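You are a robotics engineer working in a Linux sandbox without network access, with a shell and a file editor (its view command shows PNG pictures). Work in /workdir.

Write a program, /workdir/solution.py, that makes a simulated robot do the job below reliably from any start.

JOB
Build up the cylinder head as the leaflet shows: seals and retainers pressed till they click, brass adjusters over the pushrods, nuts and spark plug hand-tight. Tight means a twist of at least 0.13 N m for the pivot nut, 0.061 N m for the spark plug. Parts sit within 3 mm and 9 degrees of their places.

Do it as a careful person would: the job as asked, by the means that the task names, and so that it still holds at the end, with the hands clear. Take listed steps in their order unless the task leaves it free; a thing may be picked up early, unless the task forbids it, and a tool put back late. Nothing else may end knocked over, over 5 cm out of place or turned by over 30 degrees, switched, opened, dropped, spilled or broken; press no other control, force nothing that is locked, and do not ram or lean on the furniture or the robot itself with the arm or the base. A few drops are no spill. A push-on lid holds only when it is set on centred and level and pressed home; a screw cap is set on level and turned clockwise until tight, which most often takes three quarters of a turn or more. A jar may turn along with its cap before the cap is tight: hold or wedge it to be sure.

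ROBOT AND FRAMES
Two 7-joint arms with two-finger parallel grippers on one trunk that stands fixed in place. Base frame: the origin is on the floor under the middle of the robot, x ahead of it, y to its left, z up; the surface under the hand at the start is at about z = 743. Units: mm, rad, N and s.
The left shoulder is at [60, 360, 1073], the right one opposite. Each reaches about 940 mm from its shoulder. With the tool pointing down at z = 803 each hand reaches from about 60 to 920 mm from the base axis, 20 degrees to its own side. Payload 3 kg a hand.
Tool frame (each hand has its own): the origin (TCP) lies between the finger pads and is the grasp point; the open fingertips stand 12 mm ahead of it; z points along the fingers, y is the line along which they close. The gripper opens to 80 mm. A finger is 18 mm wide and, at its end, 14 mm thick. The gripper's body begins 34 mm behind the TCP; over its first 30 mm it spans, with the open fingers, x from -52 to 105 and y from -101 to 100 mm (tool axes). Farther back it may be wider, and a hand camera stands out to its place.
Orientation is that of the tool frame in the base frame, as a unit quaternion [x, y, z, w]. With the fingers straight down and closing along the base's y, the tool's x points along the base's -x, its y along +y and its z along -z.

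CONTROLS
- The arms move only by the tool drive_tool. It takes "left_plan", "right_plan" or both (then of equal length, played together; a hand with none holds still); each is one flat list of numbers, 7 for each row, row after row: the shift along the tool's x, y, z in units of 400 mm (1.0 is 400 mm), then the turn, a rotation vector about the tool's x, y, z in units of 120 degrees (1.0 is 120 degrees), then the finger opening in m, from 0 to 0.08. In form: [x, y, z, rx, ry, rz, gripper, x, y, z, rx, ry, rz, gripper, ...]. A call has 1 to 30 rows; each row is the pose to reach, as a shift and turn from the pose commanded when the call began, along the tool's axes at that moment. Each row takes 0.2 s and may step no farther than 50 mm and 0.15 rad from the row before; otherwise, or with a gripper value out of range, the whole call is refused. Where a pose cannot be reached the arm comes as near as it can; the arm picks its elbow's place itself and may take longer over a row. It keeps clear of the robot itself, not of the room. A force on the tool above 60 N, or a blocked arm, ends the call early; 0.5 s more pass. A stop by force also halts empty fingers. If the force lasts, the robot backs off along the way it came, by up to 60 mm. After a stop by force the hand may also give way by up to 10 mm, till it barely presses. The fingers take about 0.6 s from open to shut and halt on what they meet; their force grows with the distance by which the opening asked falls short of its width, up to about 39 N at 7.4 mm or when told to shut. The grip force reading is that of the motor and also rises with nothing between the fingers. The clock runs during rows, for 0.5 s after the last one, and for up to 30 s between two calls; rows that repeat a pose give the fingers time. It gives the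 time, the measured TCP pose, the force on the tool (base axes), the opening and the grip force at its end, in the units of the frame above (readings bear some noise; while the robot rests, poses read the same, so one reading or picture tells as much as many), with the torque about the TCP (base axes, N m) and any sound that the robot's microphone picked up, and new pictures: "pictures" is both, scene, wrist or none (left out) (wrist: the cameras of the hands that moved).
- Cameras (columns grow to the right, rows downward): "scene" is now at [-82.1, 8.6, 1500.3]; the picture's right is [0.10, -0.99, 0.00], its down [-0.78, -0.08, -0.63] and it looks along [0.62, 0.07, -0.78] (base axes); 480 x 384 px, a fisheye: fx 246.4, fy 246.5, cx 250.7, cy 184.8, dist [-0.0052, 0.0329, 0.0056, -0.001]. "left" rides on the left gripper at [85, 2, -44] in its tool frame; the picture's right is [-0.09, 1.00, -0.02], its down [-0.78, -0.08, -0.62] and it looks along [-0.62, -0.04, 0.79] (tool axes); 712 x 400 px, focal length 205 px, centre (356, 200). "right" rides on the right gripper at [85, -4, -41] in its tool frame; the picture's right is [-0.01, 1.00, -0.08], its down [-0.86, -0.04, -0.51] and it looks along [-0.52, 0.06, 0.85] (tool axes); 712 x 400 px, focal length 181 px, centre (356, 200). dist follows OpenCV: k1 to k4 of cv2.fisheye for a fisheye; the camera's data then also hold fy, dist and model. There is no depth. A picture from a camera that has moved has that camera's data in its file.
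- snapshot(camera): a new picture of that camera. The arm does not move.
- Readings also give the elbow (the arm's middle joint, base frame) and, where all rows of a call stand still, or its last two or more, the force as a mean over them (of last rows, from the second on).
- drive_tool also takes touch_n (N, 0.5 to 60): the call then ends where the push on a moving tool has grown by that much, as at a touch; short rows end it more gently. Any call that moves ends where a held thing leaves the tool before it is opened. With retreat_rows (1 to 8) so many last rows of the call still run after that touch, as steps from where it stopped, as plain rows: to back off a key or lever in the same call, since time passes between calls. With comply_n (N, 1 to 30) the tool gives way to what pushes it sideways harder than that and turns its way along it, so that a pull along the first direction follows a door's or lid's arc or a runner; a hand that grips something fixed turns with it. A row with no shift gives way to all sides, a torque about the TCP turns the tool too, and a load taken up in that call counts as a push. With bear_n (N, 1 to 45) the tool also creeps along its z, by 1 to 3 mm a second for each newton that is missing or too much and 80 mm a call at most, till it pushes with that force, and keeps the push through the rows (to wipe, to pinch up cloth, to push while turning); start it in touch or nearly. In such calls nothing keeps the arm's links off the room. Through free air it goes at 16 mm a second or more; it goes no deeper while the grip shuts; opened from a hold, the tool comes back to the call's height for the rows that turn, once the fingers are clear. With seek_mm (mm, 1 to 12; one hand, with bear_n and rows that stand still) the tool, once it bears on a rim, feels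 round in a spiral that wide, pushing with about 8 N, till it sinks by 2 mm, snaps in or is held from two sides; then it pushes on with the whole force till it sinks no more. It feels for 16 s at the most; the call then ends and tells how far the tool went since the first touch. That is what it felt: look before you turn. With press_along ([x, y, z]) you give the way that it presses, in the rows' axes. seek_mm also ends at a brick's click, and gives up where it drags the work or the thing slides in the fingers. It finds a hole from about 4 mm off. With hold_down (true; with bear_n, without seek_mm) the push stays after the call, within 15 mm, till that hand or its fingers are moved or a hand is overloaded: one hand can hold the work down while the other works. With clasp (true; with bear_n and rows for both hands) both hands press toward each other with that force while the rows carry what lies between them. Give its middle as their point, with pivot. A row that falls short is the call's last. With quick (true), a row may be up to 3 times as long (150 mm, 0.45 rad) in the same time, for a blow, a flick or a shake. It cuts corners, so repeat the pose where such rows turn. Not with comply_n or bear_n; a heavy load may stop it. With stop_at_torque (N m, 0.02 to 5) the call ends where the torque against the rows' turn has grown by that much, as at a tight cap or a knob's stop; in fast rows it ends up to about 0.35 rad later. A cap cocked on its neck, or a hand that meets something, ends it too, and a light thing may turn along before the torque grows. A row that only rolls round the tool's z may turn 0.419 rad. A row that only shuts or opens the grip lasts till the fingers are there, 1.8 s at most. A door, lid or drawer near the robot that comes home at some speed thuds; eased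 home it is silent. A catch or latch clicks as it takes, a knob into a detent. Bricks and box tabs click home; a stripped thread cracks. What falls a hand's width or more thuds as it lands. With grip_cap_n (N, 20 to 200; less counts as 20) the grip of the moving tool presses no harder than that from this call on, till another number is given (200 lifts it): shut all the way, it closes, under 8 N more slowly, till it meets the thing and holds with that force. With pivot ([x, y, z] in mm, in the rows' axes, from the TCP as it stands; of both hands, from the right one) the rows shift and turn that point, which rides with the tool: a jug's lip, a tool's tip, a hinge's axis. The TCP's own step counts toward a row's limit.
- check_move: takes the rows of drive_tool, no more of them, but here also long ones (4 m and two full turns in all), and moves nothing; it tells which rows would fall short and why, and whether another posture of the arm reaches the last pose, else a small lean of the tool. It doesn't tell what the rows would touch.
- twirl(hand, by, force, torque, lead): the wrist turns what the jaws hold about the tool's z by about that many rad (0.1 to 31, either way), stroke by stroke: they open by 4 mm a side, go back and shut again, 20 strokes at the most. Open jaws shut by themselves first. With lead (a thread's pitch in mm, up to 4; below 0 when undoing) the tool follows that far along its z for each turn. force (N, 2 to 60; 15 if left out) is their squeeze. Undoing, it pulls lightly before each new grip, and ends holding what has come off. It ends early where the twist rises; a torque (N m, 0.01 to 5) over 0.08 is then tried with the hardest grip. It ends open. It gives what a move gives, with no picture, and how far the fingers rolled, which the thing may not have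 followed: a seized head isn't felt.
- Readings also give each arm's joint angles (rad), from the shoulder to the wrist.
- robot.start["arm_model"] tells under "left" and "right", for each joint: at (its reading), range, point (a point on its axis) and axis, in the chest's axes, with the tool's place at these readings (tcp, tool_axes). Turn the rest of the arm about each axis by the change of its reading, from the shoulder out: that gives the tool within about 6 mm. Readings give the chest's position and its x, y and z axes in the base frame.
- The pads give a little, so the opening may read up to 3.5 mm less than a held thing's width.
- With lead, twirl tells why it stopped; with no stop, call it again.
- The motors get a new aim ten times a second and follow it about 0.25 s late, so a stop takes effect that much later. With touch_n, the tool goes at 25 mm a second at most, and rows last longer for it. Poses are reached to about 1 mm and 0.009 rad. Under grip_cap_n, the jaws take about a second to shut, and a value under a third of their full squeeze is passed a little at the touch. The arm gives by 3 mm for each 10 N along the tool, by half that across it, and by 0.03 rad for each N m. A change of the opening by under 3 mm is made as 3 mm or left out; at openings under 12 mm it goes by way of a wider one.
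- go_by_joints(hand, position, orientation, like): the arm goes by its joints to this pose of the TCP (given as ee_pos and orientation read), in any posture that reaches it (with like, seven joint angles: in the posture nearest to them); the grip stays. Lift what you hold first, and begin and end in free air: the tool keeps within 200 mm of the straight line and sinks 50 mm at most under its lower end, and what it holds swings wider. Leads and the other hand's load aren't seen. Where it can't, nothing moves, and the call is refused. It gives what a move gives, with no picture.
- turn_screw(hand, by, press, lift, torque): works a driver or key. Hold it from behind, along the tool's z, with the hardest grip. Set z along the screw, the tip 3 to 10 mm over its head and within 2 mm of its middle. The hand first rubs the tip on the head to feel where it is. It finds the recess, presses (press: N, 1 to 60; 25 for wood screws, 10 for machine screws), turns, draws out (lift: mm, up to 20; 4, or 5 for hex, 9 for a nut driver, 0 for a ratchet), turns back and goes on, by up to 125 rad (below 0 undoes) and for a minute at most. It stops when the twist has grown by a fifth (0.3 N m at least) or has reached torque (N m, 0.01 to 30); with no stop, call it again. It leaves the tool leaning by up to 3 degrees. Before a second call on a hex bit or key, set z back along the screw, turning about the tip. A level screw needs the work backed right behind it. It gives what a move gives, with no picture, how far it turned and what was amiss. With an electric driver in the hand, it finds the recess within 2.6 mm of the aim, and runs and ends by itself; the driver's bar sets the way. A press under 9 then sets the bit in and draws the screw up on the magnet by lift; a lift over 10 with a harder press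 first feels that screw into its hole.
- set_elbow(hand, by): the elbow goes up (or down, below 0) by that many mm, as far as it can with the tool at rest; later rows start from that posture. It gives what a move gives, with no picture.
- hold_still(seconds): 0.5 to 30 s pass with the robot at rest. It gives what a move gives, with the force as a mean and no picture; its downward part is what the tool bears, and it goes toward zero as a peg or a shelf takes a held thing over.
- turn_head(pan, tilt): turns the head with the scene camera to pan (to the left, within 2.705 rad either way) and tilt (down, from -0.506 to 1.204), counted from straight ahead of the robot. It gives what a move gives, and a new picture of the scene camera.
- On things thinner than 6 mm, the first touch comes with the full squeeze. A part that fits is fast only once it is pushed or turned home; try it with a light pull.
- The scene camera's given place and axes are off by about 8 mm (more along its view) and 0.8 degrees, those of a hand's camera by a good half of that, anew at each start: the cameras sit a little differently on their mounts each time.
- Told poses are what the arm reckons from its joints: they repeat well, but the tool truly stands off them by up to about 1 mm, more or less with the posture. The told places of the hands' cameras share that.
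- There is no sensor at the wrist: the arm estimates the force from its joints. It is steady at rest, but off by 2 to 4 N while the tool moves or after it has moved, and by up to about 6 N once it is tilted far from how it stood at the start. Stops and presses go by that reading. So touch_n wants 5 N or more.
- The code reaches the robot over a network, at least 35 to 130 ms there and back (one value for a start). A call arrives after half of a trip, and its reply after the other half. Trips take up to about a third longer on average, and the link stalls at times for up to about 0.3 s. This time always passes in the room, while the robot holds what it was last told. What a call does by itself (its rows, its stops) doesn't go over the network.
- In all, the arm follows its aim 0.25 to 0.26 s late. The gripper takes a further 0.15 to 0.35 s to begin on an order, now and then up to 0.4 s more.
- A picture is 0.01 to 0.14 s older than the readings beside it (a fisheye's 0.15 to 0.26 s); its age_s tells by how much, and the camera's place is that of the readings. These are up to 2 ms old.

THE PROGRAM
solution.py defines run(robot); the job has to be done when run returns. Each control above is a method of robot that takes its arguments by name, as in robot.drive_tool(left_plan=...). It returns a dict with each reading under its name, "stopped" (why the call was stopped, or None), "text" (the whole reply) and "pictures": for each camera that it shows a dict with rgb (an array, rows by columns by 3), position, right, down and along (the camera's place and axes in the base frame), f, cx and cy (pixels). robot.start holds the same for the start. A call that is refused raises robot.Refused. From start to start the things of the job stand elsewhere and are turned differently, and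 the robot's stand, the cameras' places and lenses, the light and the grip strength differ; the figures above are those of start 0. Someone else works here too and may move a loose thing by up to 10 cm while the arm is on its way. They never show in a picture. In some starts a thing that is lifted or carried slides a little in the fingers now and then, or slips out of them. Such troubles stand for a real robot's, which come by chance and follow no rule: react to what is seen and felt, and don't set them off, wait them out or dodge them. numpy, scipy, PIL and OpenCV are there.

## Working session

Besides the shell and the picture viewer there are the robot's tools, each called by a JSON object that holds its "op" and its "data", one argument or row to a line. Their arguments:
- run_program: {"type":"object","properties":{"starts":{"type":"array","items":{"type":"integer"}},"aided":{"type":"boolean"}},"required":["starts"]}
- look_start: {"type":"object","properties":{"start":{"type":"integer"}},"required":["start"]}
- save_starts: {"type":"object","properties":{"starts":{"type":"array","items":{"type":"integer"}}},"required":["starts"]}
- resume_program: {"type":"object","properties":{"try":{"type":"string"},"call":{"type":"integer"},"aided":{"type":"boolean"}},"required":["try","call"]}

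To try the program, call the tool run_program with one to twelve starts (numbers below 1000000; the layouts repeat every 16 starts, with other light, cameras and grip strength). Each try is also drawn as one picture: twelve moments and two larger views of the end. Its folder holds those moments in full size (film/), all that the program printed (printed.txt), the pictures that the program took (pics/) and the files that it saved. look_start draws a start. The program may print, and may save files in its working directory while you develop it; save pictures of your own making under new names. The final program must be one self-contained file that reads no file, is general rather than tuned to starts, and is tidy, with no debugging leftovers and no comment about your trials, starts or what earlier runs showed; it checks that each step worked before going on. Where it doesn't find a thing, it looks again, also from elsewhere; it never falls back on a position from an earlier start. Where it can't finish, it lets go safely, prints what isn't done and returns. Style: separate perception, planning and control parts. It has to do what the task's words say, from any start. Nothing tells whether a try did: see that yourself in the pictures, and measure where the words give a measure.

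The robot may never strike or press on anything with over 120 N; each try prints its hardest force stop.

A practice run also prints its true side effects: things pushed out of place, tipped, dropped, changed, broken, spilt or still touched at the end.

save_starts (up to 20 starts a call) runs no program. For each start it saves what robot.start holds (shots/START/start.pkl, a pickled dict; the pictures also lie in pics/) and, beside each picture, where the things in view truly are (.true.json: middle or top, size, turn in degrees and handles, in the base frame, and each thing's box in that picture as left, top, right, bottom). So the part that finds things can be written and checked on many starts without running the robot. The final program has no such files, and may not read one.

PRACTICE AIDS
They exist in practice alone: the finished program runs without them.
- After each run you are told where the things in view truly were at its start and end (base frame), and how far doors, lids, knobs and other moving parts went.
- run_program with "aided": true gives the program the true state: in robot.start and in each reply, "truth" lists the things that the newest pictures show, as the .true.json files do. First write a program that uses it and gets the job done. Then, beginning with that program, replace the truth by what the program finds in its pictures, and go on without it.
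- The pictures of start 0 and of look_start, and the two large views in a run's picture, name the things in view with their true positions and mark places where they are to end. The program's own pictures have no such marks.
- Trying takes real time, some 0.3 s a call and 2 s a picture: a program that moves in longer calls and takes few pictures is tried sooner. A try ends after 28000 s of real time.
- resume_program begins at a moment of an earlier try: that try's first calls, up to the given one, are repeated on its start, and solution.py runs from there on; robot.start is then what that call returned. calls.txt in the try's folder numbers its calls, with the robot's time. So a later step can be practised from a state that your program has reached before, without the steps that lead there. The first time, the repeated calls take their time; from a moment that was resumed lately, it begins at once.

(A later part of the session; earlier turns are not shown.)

```bash
cd /workdir && cat src/g_ways.py
```

```text
# ======================================================================================
# Planning: how each part gets to its place
# ======================================================================================


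@dataclass(frozen=True)
class Thread:
    pitch: float
    torque: float  # N m, well over what counts as tight and short of where the pads slip
    tips: float  # lowest height of the fingertips while they turn


@dataclass(frozen=True)
class Fitting:
    """How a kind of part is held and where it goes; heights are of its underside, in the head frame."""

    width: float  # between the fingers
    tips: float  # height of the fingertips on the upright part
    spots: tuple
    mouth: float  # where it first meets its stem or bore
    seated: float  # where it ends when it has been set in
    final: float
    steepest: float = 19.0  # tilt of the hand, in degrees, with which it may be set in
    straddle: float = None  # for parts that click: the width of the stem beside which the fingertips press
    thread: Thread = None


def both_sides(x):
    return tuple((x, y) for y in SIDES)


# In the leaflet's order.
FITTINGS = {
    "seal": Fitting(12.8, 4.0, both_sides(VALVE_X), VALVE_TOP, 4.3, 3.1, straddle=8.3),
    "spring": Fitting(20.8, 12.0, both_sides(VALVE_X), VALVE_TOP, -0.3, -0.3),
    "retainer": Fitting(22.0, 0.3, both_sides(VALVE_X), VALVE_TOP, 27.0, 26.4, straddle=11.0),
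    "pushrod": Fitting(6.0, 72.0, both_sides(PUSHROD_X), GUIDE_TOP, -50.5, -50.5, 56.0),
    "rocker": Fitting(16.0, 1.0, both_sides(0.0), STUD_TOP, 36.9, 36.9, 33.0),
    "nut": Fitting(14.0, 3.5, both_sides(0.0), STUD_TOP, 53.6, 48.0, thread=Thread(1.0, 0.25, 56.7)),
    "plug": Fitting(13.0, 45.0, ((0.0, PLUG_Y),), BOSS_TOP, -5.8, -13.4, 56.0, thread=Thread(1.25, 0.14, 36.0)),
}
PLACES = [(kind, spot) for kind, fitting in FITTINGS.items() for spot in fitting.spots]
LOOK_RISE, HOVER, RELEASE = 50.0, 5.0, 7.5
STROKE = 16.0


@dataclass(frozen=True)
class Grasp:
    hand: str
    stance: Stance
    width: float
    opening: float
    held: Part  # in the tool frame


def seated_part(head, kind, spot, height):
    return Part(kind, Body(SHAPES[kind], Pose(head.place([*spot, height]), head.pose.R), head.scale))


def upright_tilt(held):
    """The hand's tilt at which the part in it stands upright."""
    axis = held.body.pose.R[:, 2]
    return np.arctan2(axis[0], -axis[2]) if abs(axis[1]) < 0.5 else np.pi


def holding_at(hand, held, origin, yaw, tilt):
    """The stance that brings the held part's origin to a point."""
    return stance_for(hand, origin - attitude(yaw, tilt) @ held.body.pose.p, yaw, tilt)


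def seat_stance(hand, held, head, spot, yaw):
    """The stance near a yaw that holds a part upright on its seat, a rocker pointing at the pushrod."""
    tilt = upright_tilt(held)
    if held.kind == "rocker":
        yaw = heading(head.pose.R[:, 0]) - heading(attitude(0, tilt) @ held.body.pose.R[:, 0])
    return holding_at(hand, held, head.place([*spot, FITTINGS[held.kind].seated]), yaw, tilt)


def following(stance, old, new):
    """A stance moved along with a resting part from its old to its new pose."""
    change = new.body.pose @ old.body.pose.inverse()
    return Stance(change.apply(stance.p), stance.yaw + heading(change.R[:, 0]), stance.tilt)


def strain(hand, stance):
    """A cost for stances near the limits of the arm."""
    twist, length = abs(stance.yaw - easy_yaw(hand, stance.p)), stretch(hand, stance)
    return max(twist - 2.2, 0) + max(length - 660, 0) / 40 + max(260 - length, 0) / 60


def grip_lines(part):
    """(cost, centre, yaw, width) of the level lines along which fingers can close on a part."""
    body, axes = part.body, part.body.pose.R
    width, along = FITTINGS[part.kind].width * body.scale, heading(axes[:, 0])
    if part.kind == "rocker":
        width = np.ptp(part.shell @ np.cross(Z, axes[:, 0]))
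        lines = [(abs(x) / 8, part.middle + x * axes[:, 0], 0, width) for x in (0, -8, 8, -14, 16)]
        lines += [(3 + abs(a) / 8, part.middle, 90 + a, np.ptp(part.shell @ axes[:, 0])) for a in (0, -8, 8)]
    elif part.lying:
        along, hold = heading(axes[:, 2]), {"plug": 47.0, "pushrod": 76.0}.get(part.kind)
        lines = [(0.0, body.place(Z * hold) if hold else part.middle, 0, width)]
        lines += [(3 + abs(a) / 8, part.middle, 90 + a, np.ptp(part.shell @ axes[:, 2])) for a in (0, -8, 8)]
    else:
        askew = {a: abs(wrap(a, 60)) * (part.kind == "nut") for a in range(0, 180, 10)}
        lines = [(askew[a] / 10 + abs(x) / 3, part.middle + turn(Z * (along + rad(a))) @ X * x, a, width)
                 for a in askew for x in (0, -4, 4) if askew[a] < 25]
    return [(cost, centre, along + rad(a + half), width)
            for cost, centre, a, width in lines for half in (0, 180) if width < 76]


def ways_to_grip(part, tilts):
    """(cost, stance, width) of the grips on a resting part."""
    tips = part.shell[:, 2].min() + (0.8 if part.lying else FITTINGS[part.kind].tips * part.body.scale)
    for (cost, centre, yaw, width), degrees in itertools.product(grip_lines(part), tilts):
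        tilt = rad(degrees)
        tcp = centre + turn(Z * yaw) @ X * 6 * np.sin(tilt) * (not part.lying)
        height = tips + FINGER_TIP * np.cos(tilt) + 8 * abs(np.sin(tilt))
        yield cost + abs(degrees) / 10, Stance(tcp, yaw, tilt).at_height(height), width


class Planner:
    """Plans the handling of one part among all the other things."""

    TILTS = (0, -6, 6, -12, 12, -18, 18, -24, 24, 32, 38, 45)

    def __init__(self, bench, cameras, part=None, active=None):
        self.bench, self.cameras, self.active = bench, cameras, active
        self.room = Room(bench, cameras, but=part)
        self.facing = heading(bench.head.pose.R[:, 0])

    def in_sight(self, hand, stance, part):
        eye, top = stance.pose.apply(self.cameras[hand].p), part.middle * [1, 1, 0] + Z * part.shell[:, 2].max()
        return not any(body.hides(eye, top[None]).any() for body in self.bench.fixed)

    def grasps(self, part, tilts=TILTS, margins=(ROOMY, TIGHT)):
        """Feasible grasps of a resting part: roomy and easy ones, and those of the active hand, first."""
        options = []
        for (cost, grip, width), hand in itertools.product(ways_to_grip(part, tilts), HANDS):
            stance = stance_for(hand, grip.p, grip.yaw, grip.tilt)
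            if in_reach(hand, stance):
                cost += strain(hand, stance) + 0.15 * abs(stance.yaw - self.facing) + 0.3 * (hand != self.active)
                options += [(cost + 1.5 * (margin == TIGHT), hand, stance, width, margin) for margin in margins]
        for _, hand, stance, width, margin in sorted(options, key=lambda option: option[0]):
            opening = min(width + (9 if margin == TIGHT else 18), 80.0)
            if (self.room.admits(hand, stance, opening, margin, LOOK_RISE)
                    and self.in_sight(hand, stance.moved(Z * LOOK_RISE * (margin == TIGHT)), part)):
                yield Grasp(hand, stance, width, opening, part.carried(stance.pose.inverse()))

    def seatings(self, hand, held, spot):
        """Feasible stances in which the hand holds a part seated at a spot of the head."""
        head, fitting = self.bench.head, FITTINGS[held.kind]
        yaws = self.facing + rad(np.arange(0, 360, 360 if held.kind == "rocker" else 15))
        stances = [seat_stance(hand, held, head, spot, yaw) for yaw in yaws]
        options = [(strain(hand, s) + 0.5 * abs(s.yaw - self.facing) + extra, s, margin)
                   for s in stances for extra, margin in ((0, ROOMY), (0.1 + abs(s.tilt), SNUG))]
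        rise = (fitting.mouth - fitting.seated) * head.scale + HOVER
        for _, stance, margin in sorted(options, key=lambda option: option[0]):
            if self.room.admits(hand, stance, fitting.width * head.scale + RELEASE, margin, rise):
                yield stance

    def direct_ways(self, part, spot, margins=(ROOMY, TIGHT)):
        """Pairs of a grasp and a seating with which a part goes straight to its place."""
        fitting, hopeless = FITTINGS[part.kind], set()
        tilts = [t for t in self.TILTS if abs(t - 90 * part.lying) <= fitting.steepest]
        for grasp in self.grasps(part, tilts, margins):
            tilt, held = round(np.degrees(upright_tilt(grasp.held))), grasp.held.body.pose
            key = grasp.hand, tilt, round(held.p[0]), part.kind == "rocker" and held.R[0, 0] > 0
            if abs(tilt) <= fitting.steepest and grasp.width < 30 and key not in hopeless:
                seatings = list(itertools.islice(self.seatings(grasp.hand, grasp.held, spot), 3))
                yield from ((grasp, seating) for seating in seatings)
                if not seatings:
                    hopeless.add(key)

    @cached_property
    def free_spots(self):
        """Bare spots well within the table, those that suit both hands first."""
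        frame, disc = self.bench.head.pose.at_height(self.bench.level + 1), Round(40, 0, 1).shell(12)
        spots = frame.apply(grid(span(200, 40), span(320, 40), 0)).reshape(-1, 3)
        spots = [s for s in spots if self.bench.overhang(s) < -50 and self.room.relief.headroom(s + disc, WIDE) > 0]
        return sorted(spots, key=lambda s: max(norm(s - shoulder) for shoulder in SHOULDER.values()))[:10]

    def set_downs(self, hand, held, width, tilt=None):
        """Stances that rest a held part on a free spot: with the given tilt, or else the right way up."""
        if tilt is None:
            tilt = upright_tilt(held) + np.pi / 2 * (held.kind in ("plug", "pushrod"))
            tilt = np.clip(wrap(tilt, np.pi), rad(-18), rad(45))
        for place, degrees in itertools.product(self.free_spots, (0, 45, -45, 90, -90, 135, -135, 180)):
            yaw = self.facing + rad(degrees)
            turned = held.carried(Pose(R=attitude(yaw, tilt)))
            stance = stance_for(hand, place - turned.middle, yaw, tilt)
            stance = stance.at_height(self.bench.level - turned.shell[:, 2].min())
            if strain(hand, stance) < 0.2 and self.room.admits(hand, stance, min(width + 12, 80), ROOMY, LOOK_RISE):
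                yield stance

    def relay_ways(self, part, spot):
        """Pairs of a grasp and a stance that sets the part down where it can be gripped better."""
        hopeless = set()
        for grasp in self.grasps(part):
            key = grasp.hand, round(grasp.stance.tilt, 2), round(grasp.width)
            if key not in hopeless:
                stances = (s for s in self.set_downs(grasp.hand, grasp.held, grasp.width, grasp.stance.tilt)
                           if any(self.direct_ways(grasp.held.carried(s.pose), spot, [ROOMY])))
                stances = list(itertools.islice(stances, 2))
                yield from ((grasp, stance) for stance in stances)
                if not stances:
                    hopeless.add(key)

    def search_stances(self, hand, point):
        """Stances from which a hand sees the ground round a point from three sides."""
        for degrees in (0, -80 * SIDE[hand], 60 * SIDE[hand]):
            yaw = self.facing + rad(degrees)
            stance = stance_for(hand, point - 30 * turn(Z * yaw) @ X, yaw).at_height(self.bench.level + 170)
            stance = brought_in_reach(hand, stance)
            stance = stance.at_height(max(stance.p[2], self.room.safe_height(hand, stance, 80, None)))
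            if in_reach(hand, stance):
                yield stance

    def working_stance(self, point, opening, yaws):
        """A hand and its upright stance with the fingertips at a point, with a yaw as near to its own in yaws as can be."""
        options = [(strain(hand, stance) + abs(change) / 90 + 0.8 * (hand != self.active), hand, stance)
                   for hand, change in itertools.product(HANDS, span(180, 15))
                   for stance in [stance_for(hand, point + Z * FINGER_TIP, yaws[hand] + rad(change))]]
        options.sort(key=lambda option: option[0])
        return next((o[1:] for o in options if self.room.admits(*o[1:], opening, SNUG, 30)), options[0][1:])

    def rod_grasps(self, rod):
        """A grasp of a standing pushrod for each hand and for a few tilts."""
        for tilt, hand in itertools.product((0, 12, -12, 24, -24) * (not rod.lying), HANDS):
            yield from itertools.islice((g for g in self.grasps(rod, [tilt]) if g.hand == hand), 1)

    def rake_stroke(self, part, hand, rod):
        """Two stances between which a held pushrod nudges a part toward where it can be gripped."""
        outline = part.shell * [1, 1, 0] + Z * (part.shell[:, 2].min() + 4)
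        outline += 0.15 * (part.middle - outline) * [1, 1, 0]
        directions = [turn(Z * (self.facing + rad(degrees))) @ X for degrees in range(0, 360, 15)]
        strokes = [(d, self.stroke_along(part, d, hand, rod)) for d in directions]
        for distance in range(10, 260, 10):
            strokes = [(d, s) for d, s in strokes if s and self.room.relief.headroom(outline + distance * d, 0) > 0]
            for direction, stroke in strokes:
                if (in_reach(hand, stroke[0].moved(distance * direction), slack=-10)
                        and any(self.grasps(part.carried(Pose(distance * direction)), [0], [ROOMY]))):
                    return stroke
        return None

    def stroke_along(self, part, direction, hand, rod):
        track = part.middle - np.outer(np.arange(50), direction)
        behind = track[np.argmax(part.body.distance(track) > 6)] * [1, 1, 0] + Z * (part.shell[:, 2].min() + 2)
        stances = [holding_at(hand, rod, behind, self.facing + rad(d), upright_tilt(rod)) for d in range(0, 360, 15)]
        stances.sort(key=lambda s: strain(hand, s) + 0.15 * abs(s.yaw - self.facing))
        for margin, start in itertools.product((ROOMY, TIGHT), stances):
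            stroke = start, start.moved((STROKE + 3) * direction)
            if (all(self.room.admits(hand, s, 6, margin, 30) and self.room.admits(hand, s, 6, SNUG, held=rod) for s in stroke)
                    and self.in_sight(hand, stroke[1].moved(30 * Z), part.carried(Pose(STROKE * direction)))):
                return stroke
        return None
```

```bash
cd /workdir && cat src/h_arm.py src/i_crew.py
```

```text
# ======================================================================================
# Control: one arm
# ======================================================================================

TOUCH = 7.0


class Setback(Exception):
    """A step went wrong in a way that a fresh look and another try may mend."""


def eased_rows(a, b, stride):
    """Stances from a to b, no more than stride apart, that start and end gently."""
    needed = max(norm(b.p - a.p) / stride, a.angle_to(b) / 0.135)
    if needed < 1e-3:
        return []
    for count in itertools.count(1):
        steps = np.minimum(np.minimum(np.arange(count) + 1, count - np.arange(count)), 3) / 3
        steps = np.maximum(steps, min(1, 6 / stride))
        if steps.sum() >= needed:
            return [a.toward(b, share) for share in np.cumsum(steps) / steps.sum()]


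class Arm:
    """Drives a hand through stances; keeps track of the pose last commanded and of what it holds."""

    def __init__(self, robot, hand):
        self.robot, self.hand = robot, hand
        self.reply = robot.start
        self.asked = self.opening
        self.held, self.held_width = None, 0.0
        self.clicks = 0
        self.fix = np.zeros(6)
        self.mounts = []
        self.accept_pose()

    def reading(self, name):
        return self.reply[f"{self.hand}_{name}"]

    @property
    def pose(self):
        axes = Rotation.from_quat(self.reading("orientation")).as_matrix()
        return Pose(self.reading("ee_pos"), axes)

    @property
    def opening(self):
        return min(float(self.reading("opening")), 80.0)

    @property
    def force(self):
        return np.array(self.reading("ft_force"), float)

    @property
    def lost_its_load(self):
        return self.held is not None and self.opening < min(self.held_width - 3, 0.6 * self.held_width)

    @property
    def mount(self):
        """The camera's told place in the tool frame."""
        axes = Rotation.from_matrix([m.R for m in self.mounts]).mean().as_matrix()
        return Pose(np.mean([m.p for m in self.mounts], 0), axes)

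    def accept_pose(self):
        """Take the measured pose for the commanded one, after a call that moved by itself."""
        self.aim = self.pose
        self.stance = stance_of(self.hand, self.aim)

    def note(self, reply):
        self.reply = reply
        self.clicks += any(sound in str(reply.get("heard")) for sound in ("snap", "click"))

    def plan_for(self, stances):
        numbers = []
        for stance in stances:
            step = self.aim.inverse() @ stance.pose
            numbers += [*(step.p / 400), *(turn_vector(step.R) / rad(120)), self.asked / 1000]
        return {f"{self.hand}_plan": [float(n) for n in numbers]}

    def can_follow(self, way):
        rows = steps_along([self.stance, *way], 600, 1.3)[1:]
        try:
            return "every row is in reach" in self.robot.check_move(**self.plan_for(rows[:30]))["text"]
        except self.robot.Refused:
            return False

    def rows_along(self, way, stride):
        return [row for a, b in zip((self.stance, *way), way) for row in eased_rows(a, b, stride)] or [way[-1]]

    def play(self, rows, picture=False, **options):
        self.note(self.robot.drive_tool(**self.plan_for(rows), pictures="wrist" if picture else "none", **options))
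        stopped, reached = self.reply["stopped"], self.pose.p
        if stopped and "row's line" not in stopped:
            self.accept_pose()
        else:
            ends = steps_along([self.stance, *rows], 0.2) if stopped else rows[-1:]
            self.stance = min(ends, key=lambda stance: norm(stance.p - reached))
            self.aim = self.stance.pose
        if self.lost_its_load:
            raise Setback(f"the {self.held.kind} slipped out of the fingers")
        return stopped

    def drive(self, rows, opening=None, picture=False, **options):
        """Play any number of rows; gives why they were stopped, or None."""
        self.asked = self.asked if opening is None else opening
        while rows:
            batch = list(itertools.takewhile(lambda row: self.stance.angle_to(row) < 3, rows[:30]))
            rows = rows[len(batch):]
            if self.play(batch, picture and not rows, **options):
                break
            self.aim = self.aim.toward(self.pose, 1.0 if norm(self.pose.p - self.aim.p) > 1.6 else 0.3)
        return self.reply["stopped"]

    def go(self, *way, stride=45, opening=None, picture=False):
        """Move through free air."""
        stopped = self.drive(self.rows_along(way, stride) + [way[-1]] * picture, opening, picture)
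        if stopped or norm(self.pose.p - way[-1].p) > 10:
            self.accept_pose()
            raise Setback(f"a move fell short ({stopped})")

    def feel(self, *way, stride=4, picture=False):
        """Move slowly till something is touched; gives the distance that is left."""
        self.drive(self.rows_along(way, stride), picture=picture, touch_n=TOUCH)
        return norm(way[-1].p - self.pose.p)

    def seek(self, width):
        """Feel round for the stem or bore that the held part has just missed."""
        self.drive([self.stance] * 8, bear_n=9, seek_mm=width, press_along=[float(n) for n in -self.aim.R[2]])
        self.accept_pose()

    def press(self, limit):
        """Push straight down, giving way sideways, till a click is heard or the limit is reached; then ease off."""
        clicks, idle = self.clicks, self.force
        for _ in range(22):
            if self.clicks > clicks or self.force[2] > limit:
                break
            step = min(3.0, (limit + 3 - self.force[2]) / 4.5)
            if self.play([self.stance.moved((self.force - idle) * [0.1, 0.1, 0] - Z * step)]):
                break
        self.play([replace(self.stance, p=self.pose.p + Z * rise) for rise in (-2, 0, 0)])

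    def twirl(self, by, torque, lead):
        """Screw in what stands between the fingers; gives the turn made and whether it came tight."""
        self.note(self.robot.twirl(hand=self.hand, by=float(by), force=25, torque=torque, lead=float(lead)))
        self.asked = self.opening
        self.accept_pose()
        return abs(float(self.reply.get("fingers rolled", 0))), "torque asked" in str(self.reply["stopped"])

    def shut(self):
        self.drive([self.stance] * 2, opening=0.0, picture=True)
        self.held_width = self.opening

    def release(self, opening):
        self.held = None
        self.drive([self.stance] * 2, opening=min(opening, 80.0))

    def view(self):
        """The hand camera's picture of the present moment."""
        if self.hand not in (self.reply.get("pictures") or {}):
            self.reply = {**self.reply, "pictures": self.robot.snapshot(camera=self.hand)["pictures"]}
        picture = self.reply["pictures"][self.hand]
        self.mounts.append(self.pose.inverse() @ told_camera(picture))
        return View(self.hand, picture, self.mount, self.fix, self.opening)


# ======================================================================================
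# Control: getting about and looking round
# ======================================================================================

TRANSIT_HEIGHT = 1075.0


class Impasse(Exception):
    """The job cannot be taken any further."""


class Crew:
    """Moves the two arms over the bench, one at a time, and finds out what is where."""

    def __init__(self, robot):
        self.arms = {hand: Arm(robot, hand) for hand in HANDS}
        self.arm = self.arms["left"]
        self.bench = None

    @property
    def cameras(self):
        return {hand: arm.mount @ Pose(arm.fix[:3]) for hand, arm in self.arms.items()}

    def planner(self, part=None):
        return Planner(self.bench, self.cameras, part, self.arm.hand)

    def use(self, hand):
        """Make a hand the working one, with the other out of its way."""
        for arm in self.arms.values():
            if arm.hand != hand and norm(arm.stance.p - rest_stance(arm.hand).p) > 20:
                self.arm = arm
                self.travel(rest_stance(arm.hand))
        self.arm = self.arms[hand]
        return self.arm

    def travel(self, goal, opening=None, picture=False):
        arm = self.arm
        if self.bench is None:
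            way = [arm.stance.at_height(TRANSIT_HEIGHT), goal.at_height(TRANSIT_HEIGHT), goal]
        else:
            widest = max(arm.opening, opening or 0)
            way = Room(self.bench, self.cameras).route(arm.hand, arm.stance, goal, widest, arm.held)
        if way is None:
            raise Setback("there is no way for the hand")
        arm.go(*way, opening=opening, picture=picture)

    def look(self, stance, opening=None):
        self.travel(stance, opening, picture=True)
        return self.arm.view()

    def rise(self, picture=False):
        """Lift the hand straight up, clear of everything near it."""
        arm = self.arm
        height = Room(self.bench, self.cameras).safe_height(arm.hand, arm.stance, 80, arm.held)
        arm.go(arm.stance.at_height(max(height, arm.stance.p[2])), stride=25, picture=picture)

    def first_followable(self, options, stances_of):
        """The first of some planned options whose stances the robot confirms that it can reach."""
        room = Room(self.bench, self.cameras)
        for option in itertools.islice(options, 14):
            grasp, *stances = stances_of(option)
            arm = self.use(grasp.hand)
            stops = [arm.stance, grasp.stance, *stances]
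            legs = [room.route(arm.hand, a, b, grasp.opening, None if a is arm.stance else grasp.held)
                    for a, b in zip(stops, stops[1:])]
            if all(legs) and arm.can_follow(sum(legs, [])):
                return option
        return None

    def tour(self, head):
        """Views of the whole table from both hands."""
        views = []
        for hand in sorted(HANDS, key=lambda h: h != self.arm.hand):
            arm, stances = self.use(hand), survey_stances(hand, head)
            views.append(self.look(stances[0], 80))
            for stance in stances[1:]:
                arm.go(stance, picture=True)
                views.append(arm.view())
        return views

    def overviews(self):
        """Pairs of views from high up: first from where the hands are, then from elsewhere."""
        yield [arm.view() for arm in self.arms.values()]
        for x, y in ((430, 60), (430, 300), (600, 160)):
            yield [self.look(Stance(np.array([x, y * SIDE[self.use(hand).hand], TRANSIT_HEIGHT]), 0.0), 80)
                   for hand in HANDS]

    def survey(self, kinds):
        for views in self.overviews():
            guess = find_head(views)
            if guess:
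                views += self.tour(guess)
                self.bench = find_bench(views, guess)
            if self.bench:
                self.bench.loose = find_parts(views, self.bench, kinds, self.bench.head.pose.p, (300, 520))
                return
        raise Impasse("the cylinder head was not found")

    def search(self, kinds, near):
        """Look for missing parts round the place where one was last seen, then all over the table."""
        bench = self.bench
        if near is not None:
            hand = min(HANDS, key=lambda h: norm(near - SHOULDER[h]) - 120 * (h == self.arm.hand))
            self.use(hand)
            views = [self.look(stance, 80) for stance in self.planner().search_stances(hand, near)]
            found = find_parts(views, bench, kinds, near, (170, 170), tumbled=True)
            bench.loose += found
            if found:
                return
        bench.loose += find_parts(self.tour(bench.head), bench, kinds, bench.head.pose.p, (320, 540), tumbled=True)
```

```bash
cd /workdir && cat src/j_job.py src/e_sight.py
```

```text
# ======================================================================================
# Control: the job
# ======================================================================================

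TRIES = 9


class Fitter:
    """Fits the parts one by one, and checks each step before the next."""

    def __init__(self, robot):
        self.crew = Crew(robot)
        self.todo = list(PLACES)
        self.clicked = False
        self.last_seen = None

    @property
    def bench(self):
        return self.crew.bench

    @property
    def arm(self):
        return self.crew.arm

    def loose(self, kind):
        return [part for part in self.bench.loose if part.kind == kind]

    def missing(self):
        known = Counter(part.kind for part in self.bench.loose + self.bench.fitted)
        return list((Counter(kind for kind, _ in PLACES) - known).elements())

    def build(self):
        self.crew.survey([kind for kind, _ in PLACES])
        while self.todo:
            kind, spot = self.todo[0]
            if kind == "pushrod":
                self.persist(self.free_later_parts)
            self.persist(self.fit, kind, spot)
            if FITTINGS[kind].straddle:
                self.persist(self.press_home, self.bench.fitted[-1])
            if FITTINGS[kind].thread:
                self.persist(self.tighten, self.bench.fitted[-1], spot)
            self.persist(self.inspect, self.bench.fitted[-1], spot)
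            self.todo.pop(0)

    def persist(self, step, *arguments):
        """Repeat a step, with a recovery after each setback, till it tells that it is done."""
        for _ in range(TRIES):
            try:
                self.recover()
                if step(*arguments):
                    return
            except Setback as setback:
                print(f"{self.todo[0][0]}: {setback}; trying again")
        raise Impasse(f"the {self.todo[0][0]} could not be fitted")

    def recover(self):
        """Come to an empty hand and to knowing where the parts are."""
        self.empty_hand()
        if self.missing() and (self.last_seen is not None or self.todo[0][0] in self.missing()):
            near, self.last_seen = self.last_seen, None
            self.crew.search(self.missing(), near)

    def empty_hand(self):
        arm = self.arm
        if arm.lost_its_load:
            self.last_seen, arm.held = arm.pose.p, None
        if arm.held:
            stance = next(self.crew.planner().set_downs(arm.hand, arm.held, arm.opening), None)
            if stance is None:
                raise Impasse("there is no room to put a part down")
            self.put_down(stance)

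    def fit(self, kind, spot):
        """Set a part of the kind in at the spot and give True, or else make one easier to take."""
        planners = {part: self.crew.planner(part) for part in self.loose(kind)}
        for part, planner in planners.items():
            way = self.crew.first_followable(planner.direct_ways(part, spot), tuple)
            if way:
                self.pick(part, way[0])
                self.set_in(spot, way[1].yaw)
                return True
        for part, planner in planners.items():
            way = self.crew.first_followable(planner.relay_ways(part, spot), tuple)
            if way:
                self.pick(part, way[0])
                self.put_down(way[1])
                return False
        for part in list(planners)[:1]:
            self.rake(part)
        return False

    def free_later_parts(self):
        """While a pushrod is still at hand, rake out the parts that the fingers cannot get at."""
        for part in self.bench.loose:
            if part.kind != "pushrod" and not any(self.crew.planner(part).grasps(part)):
                self.rake(part)
                return False
        return True

    def look_at(self, part, view):
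        seen = sighted(view, part, self.bench)
        if seen is None:
            self.bench.loose.remove(part)
            self.last_seen = part.middle
            raise Setback(f"the {part.kind} is not where it was")
        return seen

    def pick(self, part, grasp):
        arm = self.crew.use(grasp.hand)
        views = [self.crew.look(grasp.stance.moved(Z * LOOK_RISE), grasp.opening)]
        seen = self.look_at(part, views[0])
        stance = following(grasp.stance, part, seen)
        part.body = seen.body
        if abs(stance.yaw - grasp.stance.yaw) > 1:
            raise Setback(f"the {part.kind} lies the other way round")
        if arm.feel(stance.moved(Z * (LOOK_RISE - 10)), stance, stride=5, picture=True) > 3.5:
            self.crew.rise()
            raise Setback("the fingers met something")
        _, part.body = refit(views + [arm.view()], part.body, (1, 1, 0.8), (2, 1.5), self.bench.obstacles(but=part))
        arm.shut()
        if not -3.5 < arm.opening - grasp.width < 3.5:
            arm.release(grasp.opening)
            self.crew.rise()
            raise Setback("the grip missed")
        self.bench.loose.remove(part)
        arm.held = squeezed(arm.view(), part)

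    def put_down(self, stance):
        arm = self.arm
        self.crew.travel(stance.moved(Z * 14))
        arm.feel(stance.moved(-Z * 8), stride=3)
        self.bench.loose.append(come_to_rest(arm.held.carried(arm.pose), self.bench.level))
        arm.feel(arm.stance.moved(Z * 2))
        arm.release(arm.opening + 12)
        self.crew.rise()

    def line_up(self, spot, yaw):
        """Bring the held part just over its stem or bore; gives the stance that will seat it."""
        arm, head, fitting = self.arm, self.bench.head, FITTINGS[self.arm.held.kind]
        over = Z * ((fitting.mouth - fitting.seated) * head.scale + HOVER)
        seat = seat_stance(arm.hand, arm.held, head, spot, yaw)
        self.crew.travel(seat.moved(over + 12 * Z), picture=True)
        arm.feel(seat.moved(over), picture=True)
        view = arm.view()
        arm.held = after_carrying(view, arm.held)
        screens = [arm.held.carried(view.tool).body] + [part.body for part in self.bench.fitted]
        _, head = refit([view], head, (1, 1, 1), (2, 1.5), screens)
        seat = seat_stance(arm.hand, arm.held, head, spot, yaw)
        arm.feel(seat.moved(over - 2 * Z), stride=1)
        return seat

    def set_in(self, spot, yaw):
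        arm, fitting = self.arm, FITTINGS[self.arm.held.kind]
        seat, clicks = self.line_up(spot, yaw), arm.clicks
        near = min((fitting.mouth - fitting.seated) / 2 + 0.3, 5.0)
        for width in (3, 5, 0):
            arm.feel(arm.stance.at_height(seat.p[2] - 4), stride=3)
            if arm.pose.p[2] - seat.p[2] < near:
                break
            if not width:
                raise Setback("it did not go in")
            arm.seek(width)
        self.bench.fitted.append(arm.held.carried(arm.pose))
        arm.release(fitting.width * self.bench.head.scale + RELEASE)
        self.clicked = arm.clicks > clicks

    def press_home(self, part):
        """Press on the part's top with both fingertips; gives whether it has clicked."""
        if not self.clicked:
            top, gap = part.body.place(2 * middle_of(part.kind)), FITTINGS[part.kind].straddle * part.body.scale + 1.2
            hand, stance = self.crew.planner(part).working_stance(top, gap + 4, dict.fromkeys(HANDS, self.arm.stance.yaw))
            arm = self.crew.use(hand)
            self.crew.rise()
            self.crew.travel(stance.moved(Z * 30), opening=gap)
            clicks = arm.clicks
            if arm.feel(stance.moved(-5 * Z)) > 9:
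                raise Setback("the fingers met something")
            arm.press(51)
            self.clicked = arm.clicks > clicks
        return self.clicked

    def tighten(self, part, spot):
        """Screw a nut or the plug down from above; gives whether it came tight."""
        head, fitting, thread = self.bench.head, FITTINGS[part.kind], FITTINGS[part.kind].thread
        opening, tips = fitting.width * head.scale + 12, head.place([*spot, thread.tips])
        hand, stance = self.crew.planner(part).working_stance(tips, opening, {h: easy_yaw(h, tips) for h in HANDS})
        arm = self.crew.use(hand)
        view = self.crew.look(stance.moved(Z * 30), opening)
        _, head = refit([view], head, (1, 1, 1), (2, 1.5), [p.body for p in self.bench.fitted])
        left = fitting.seated - fitting.final
        for _ in range(6):
            tips = head.place([*spot, thread.tips + np.clip(left, 0, 2 * thread.pitch)])
            arm.feel(replace(stance, p=tips + Z * FINGER_TIP), picture=True)
            turned, tight = arm.twirl(4 * np.pi, thread.torque, thread.pitch * head.scale)
            left -= thread.pitch * turned / (2 * np.pi)
            if tight:
                return True
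        raise Impasse(f"the {part.kind} did not come tight")

    def inspect(self, part, spot):
        self.crew.rise(picture=True)
        part.body = seated_part(self.bench.head, part.kind, spot, FITTINGS[part.kind].final).body
        return True

    def rake(self, part):
        """Nudge a part out into the open with a pushrod, and put that back."""
        planner = self.crew.planner(part)
        options = ((grasp, stroke[0], rod) for rod in self.loose("pushrod")
                   for grasp in self.crew.planner(rod).rod_grasps(rod)
                   for stroke in [planner.rake_stroke(part, grasp.hand, grasp.held)] if stroke)
        option = self.crew.first_followable(options, lambda option: option[:2])
        if option is None:
            raise Impasse(f"a {part.kind} lies where the hands cannot get at it")
        self.pick(option[2], option[0])
        arm, home = self.arm, self.arm.stance
        stroke = planner.rake_stroke(part, arm.hand, arm.held)
        for _ in range(20):
            if stroke is None:
                break
            part.body = self.look_at(part, self.crew.look(stroke[0].moved(Z * 30))).body
            stroke = planner.rake_stroke(part, arm.hand, arm.held)
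            if stroke is None or any(planner.grasps(part, [0], [ROOMY])):
                break
            self.crew.travel(stroke[0].moved(Z * 30))
            if arm.feel(*stroke, stride=5) < 3:
                part.body = part.carried(Pose(STROKE * unit(stroke[1].p - stroke[0].p))).body
            stroke = stroke[1:]
        self.crew.travel(home.moved(Z * 40))
        arm.feel(home.moved(Z * 10))
        self.put_down(home)

    def withdraw(self):
        """Put down what is still held, and take the hands away from the work."""
        if self.bench:
            with suppress(Setback, Impasse):
                self.empty_hand()
        with suppress(Setback):
            self.crew.travel(rest_stance(self.arm.hand))


def run(robot):
    fitter = Fitter(robot)
    try:
        fitter.build()
    except (Impasse, Setback, robot.Refused) as trouble:
        print(f"Stopped: {trouble}")
    fitter.withdraw()
    if fitter.todo:
        print("Not done:", ", ".join(kind for kind, _ in fitter.todo))
    else:
        print("The cylinder head is built up.")
# ======================================================================================
# Perception: taking stock, and close looks
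# ======================================================================================

LARGEST_FIRST = ("plug", "rocker", "spring", "retainer", "seal", "nut", "pushrod")


def find_bench(views, guess):
    """The fixed things and the table, or None; this also corrects the cameras' mounts."""
    for hand in HANDS:
        own = [view for view in views if view.hand == hand]
        own[0].fix[:3] = mount_shift(own)
    support, head = calibrate(views, search_head(views, guess)[1])
    if support < 0.35:
        return None
    bench = Bench(head, find_rack(views[2::2], head)[1], find_leaflet(views, head)[1])
    bench.table = find_table(bench.colours(views), head)
    return bench if bench.table else None


def rests_of(kind, tumbled):
    """The axes with which a kind of part may be resting."""
    if kind in ("plug", "pushrod"):
        return [ON_SIDE]
    return [np.eye(3)] + [turn(X * np.pi / 2) if kind == "rocker" else ON_SIDE] * (tumbled and kind != "retainer")


def find_parts(views, bench, kinds, middle, reach, tumbled=False):
    """Parts of the listed kinds round middle that the bench does not know yet."""
    finder, found = Finder(bench.colours(views), bench, middle, reach), []
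    if "pushrod" in kinds:
        rods = find_standing_rods(views, bench, bench.rack.pose.p, (45, 120))
        found = [r for r in rods if all(norm(r.middle - p.middle) > 12 for p in bench.loose)][:kinds.count("pushrod")]
    for kind in LARGEST_FIRST:
        count = kinds.count(kind) - sum(part.kind == kind for part in found)
        found += finder.find(kind, count, bench.loose + found, rests_of(kind, tumbled)) if count else []
    return found


def sighted(view, part, bench):
    """A loose part's exact place in a close view, or None if it is not there."""
    others = bench.obstacles(but=part)
    if part.kind == "pushrod" and not part.lying:
        support, body = pin_down([view], part.kind, part.body, others, 3.5)
        return Part(part.kind, body) if support > 0.3 else None
    merit, found = rated(bench.colours([view]), part.kind, part.body, others)
    return found if merit > Finder.CONVINCING / 2 else None


def slid(held, values):
    """A held part shifted by values[:3] and swung by values[3] about the line between the pads."""
    return held.carried(Pose(6 * Z + values[:3], turn(Y * values[3])) @ Pose(-6 * Z))


def fit_held(view, held, prior, reaches):
    fit = fit_edges(lambda values: [(view, slid(held, values).carried(view.tool).body, None, ())], prior, reaches)
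    return fit.support[0], slid(held, fit.values)


def squeezed(view, part):
    """A resting part, in the tool frame, after the pads have shut on it and so squared it up."""
    across, axes = view.tool.R[:, 1], part.body.pose.R
    long_axis = axes[:, 0 if part.kind == "rocker" else 2]
    skew = wrap(heading(across) - heading(long_axis), np.pi / 2) * (part.kind == "rocker" or part.lying)
    centre = part.middle - across * view.tool.local(part.middle)[1]
    held = part.carried(view.tool.inverse() @ Pose(centre, turn(Z * skew)) @ Pose(-part.middle))
    return fit_held(view, held, (0.8, 0.4, 0.05, 1e-4), (2, 1.5))[1]


def after_carrying(view, held):
    """The held part as it now lies between the pads; the same object if it has not slid."""
    return held
```

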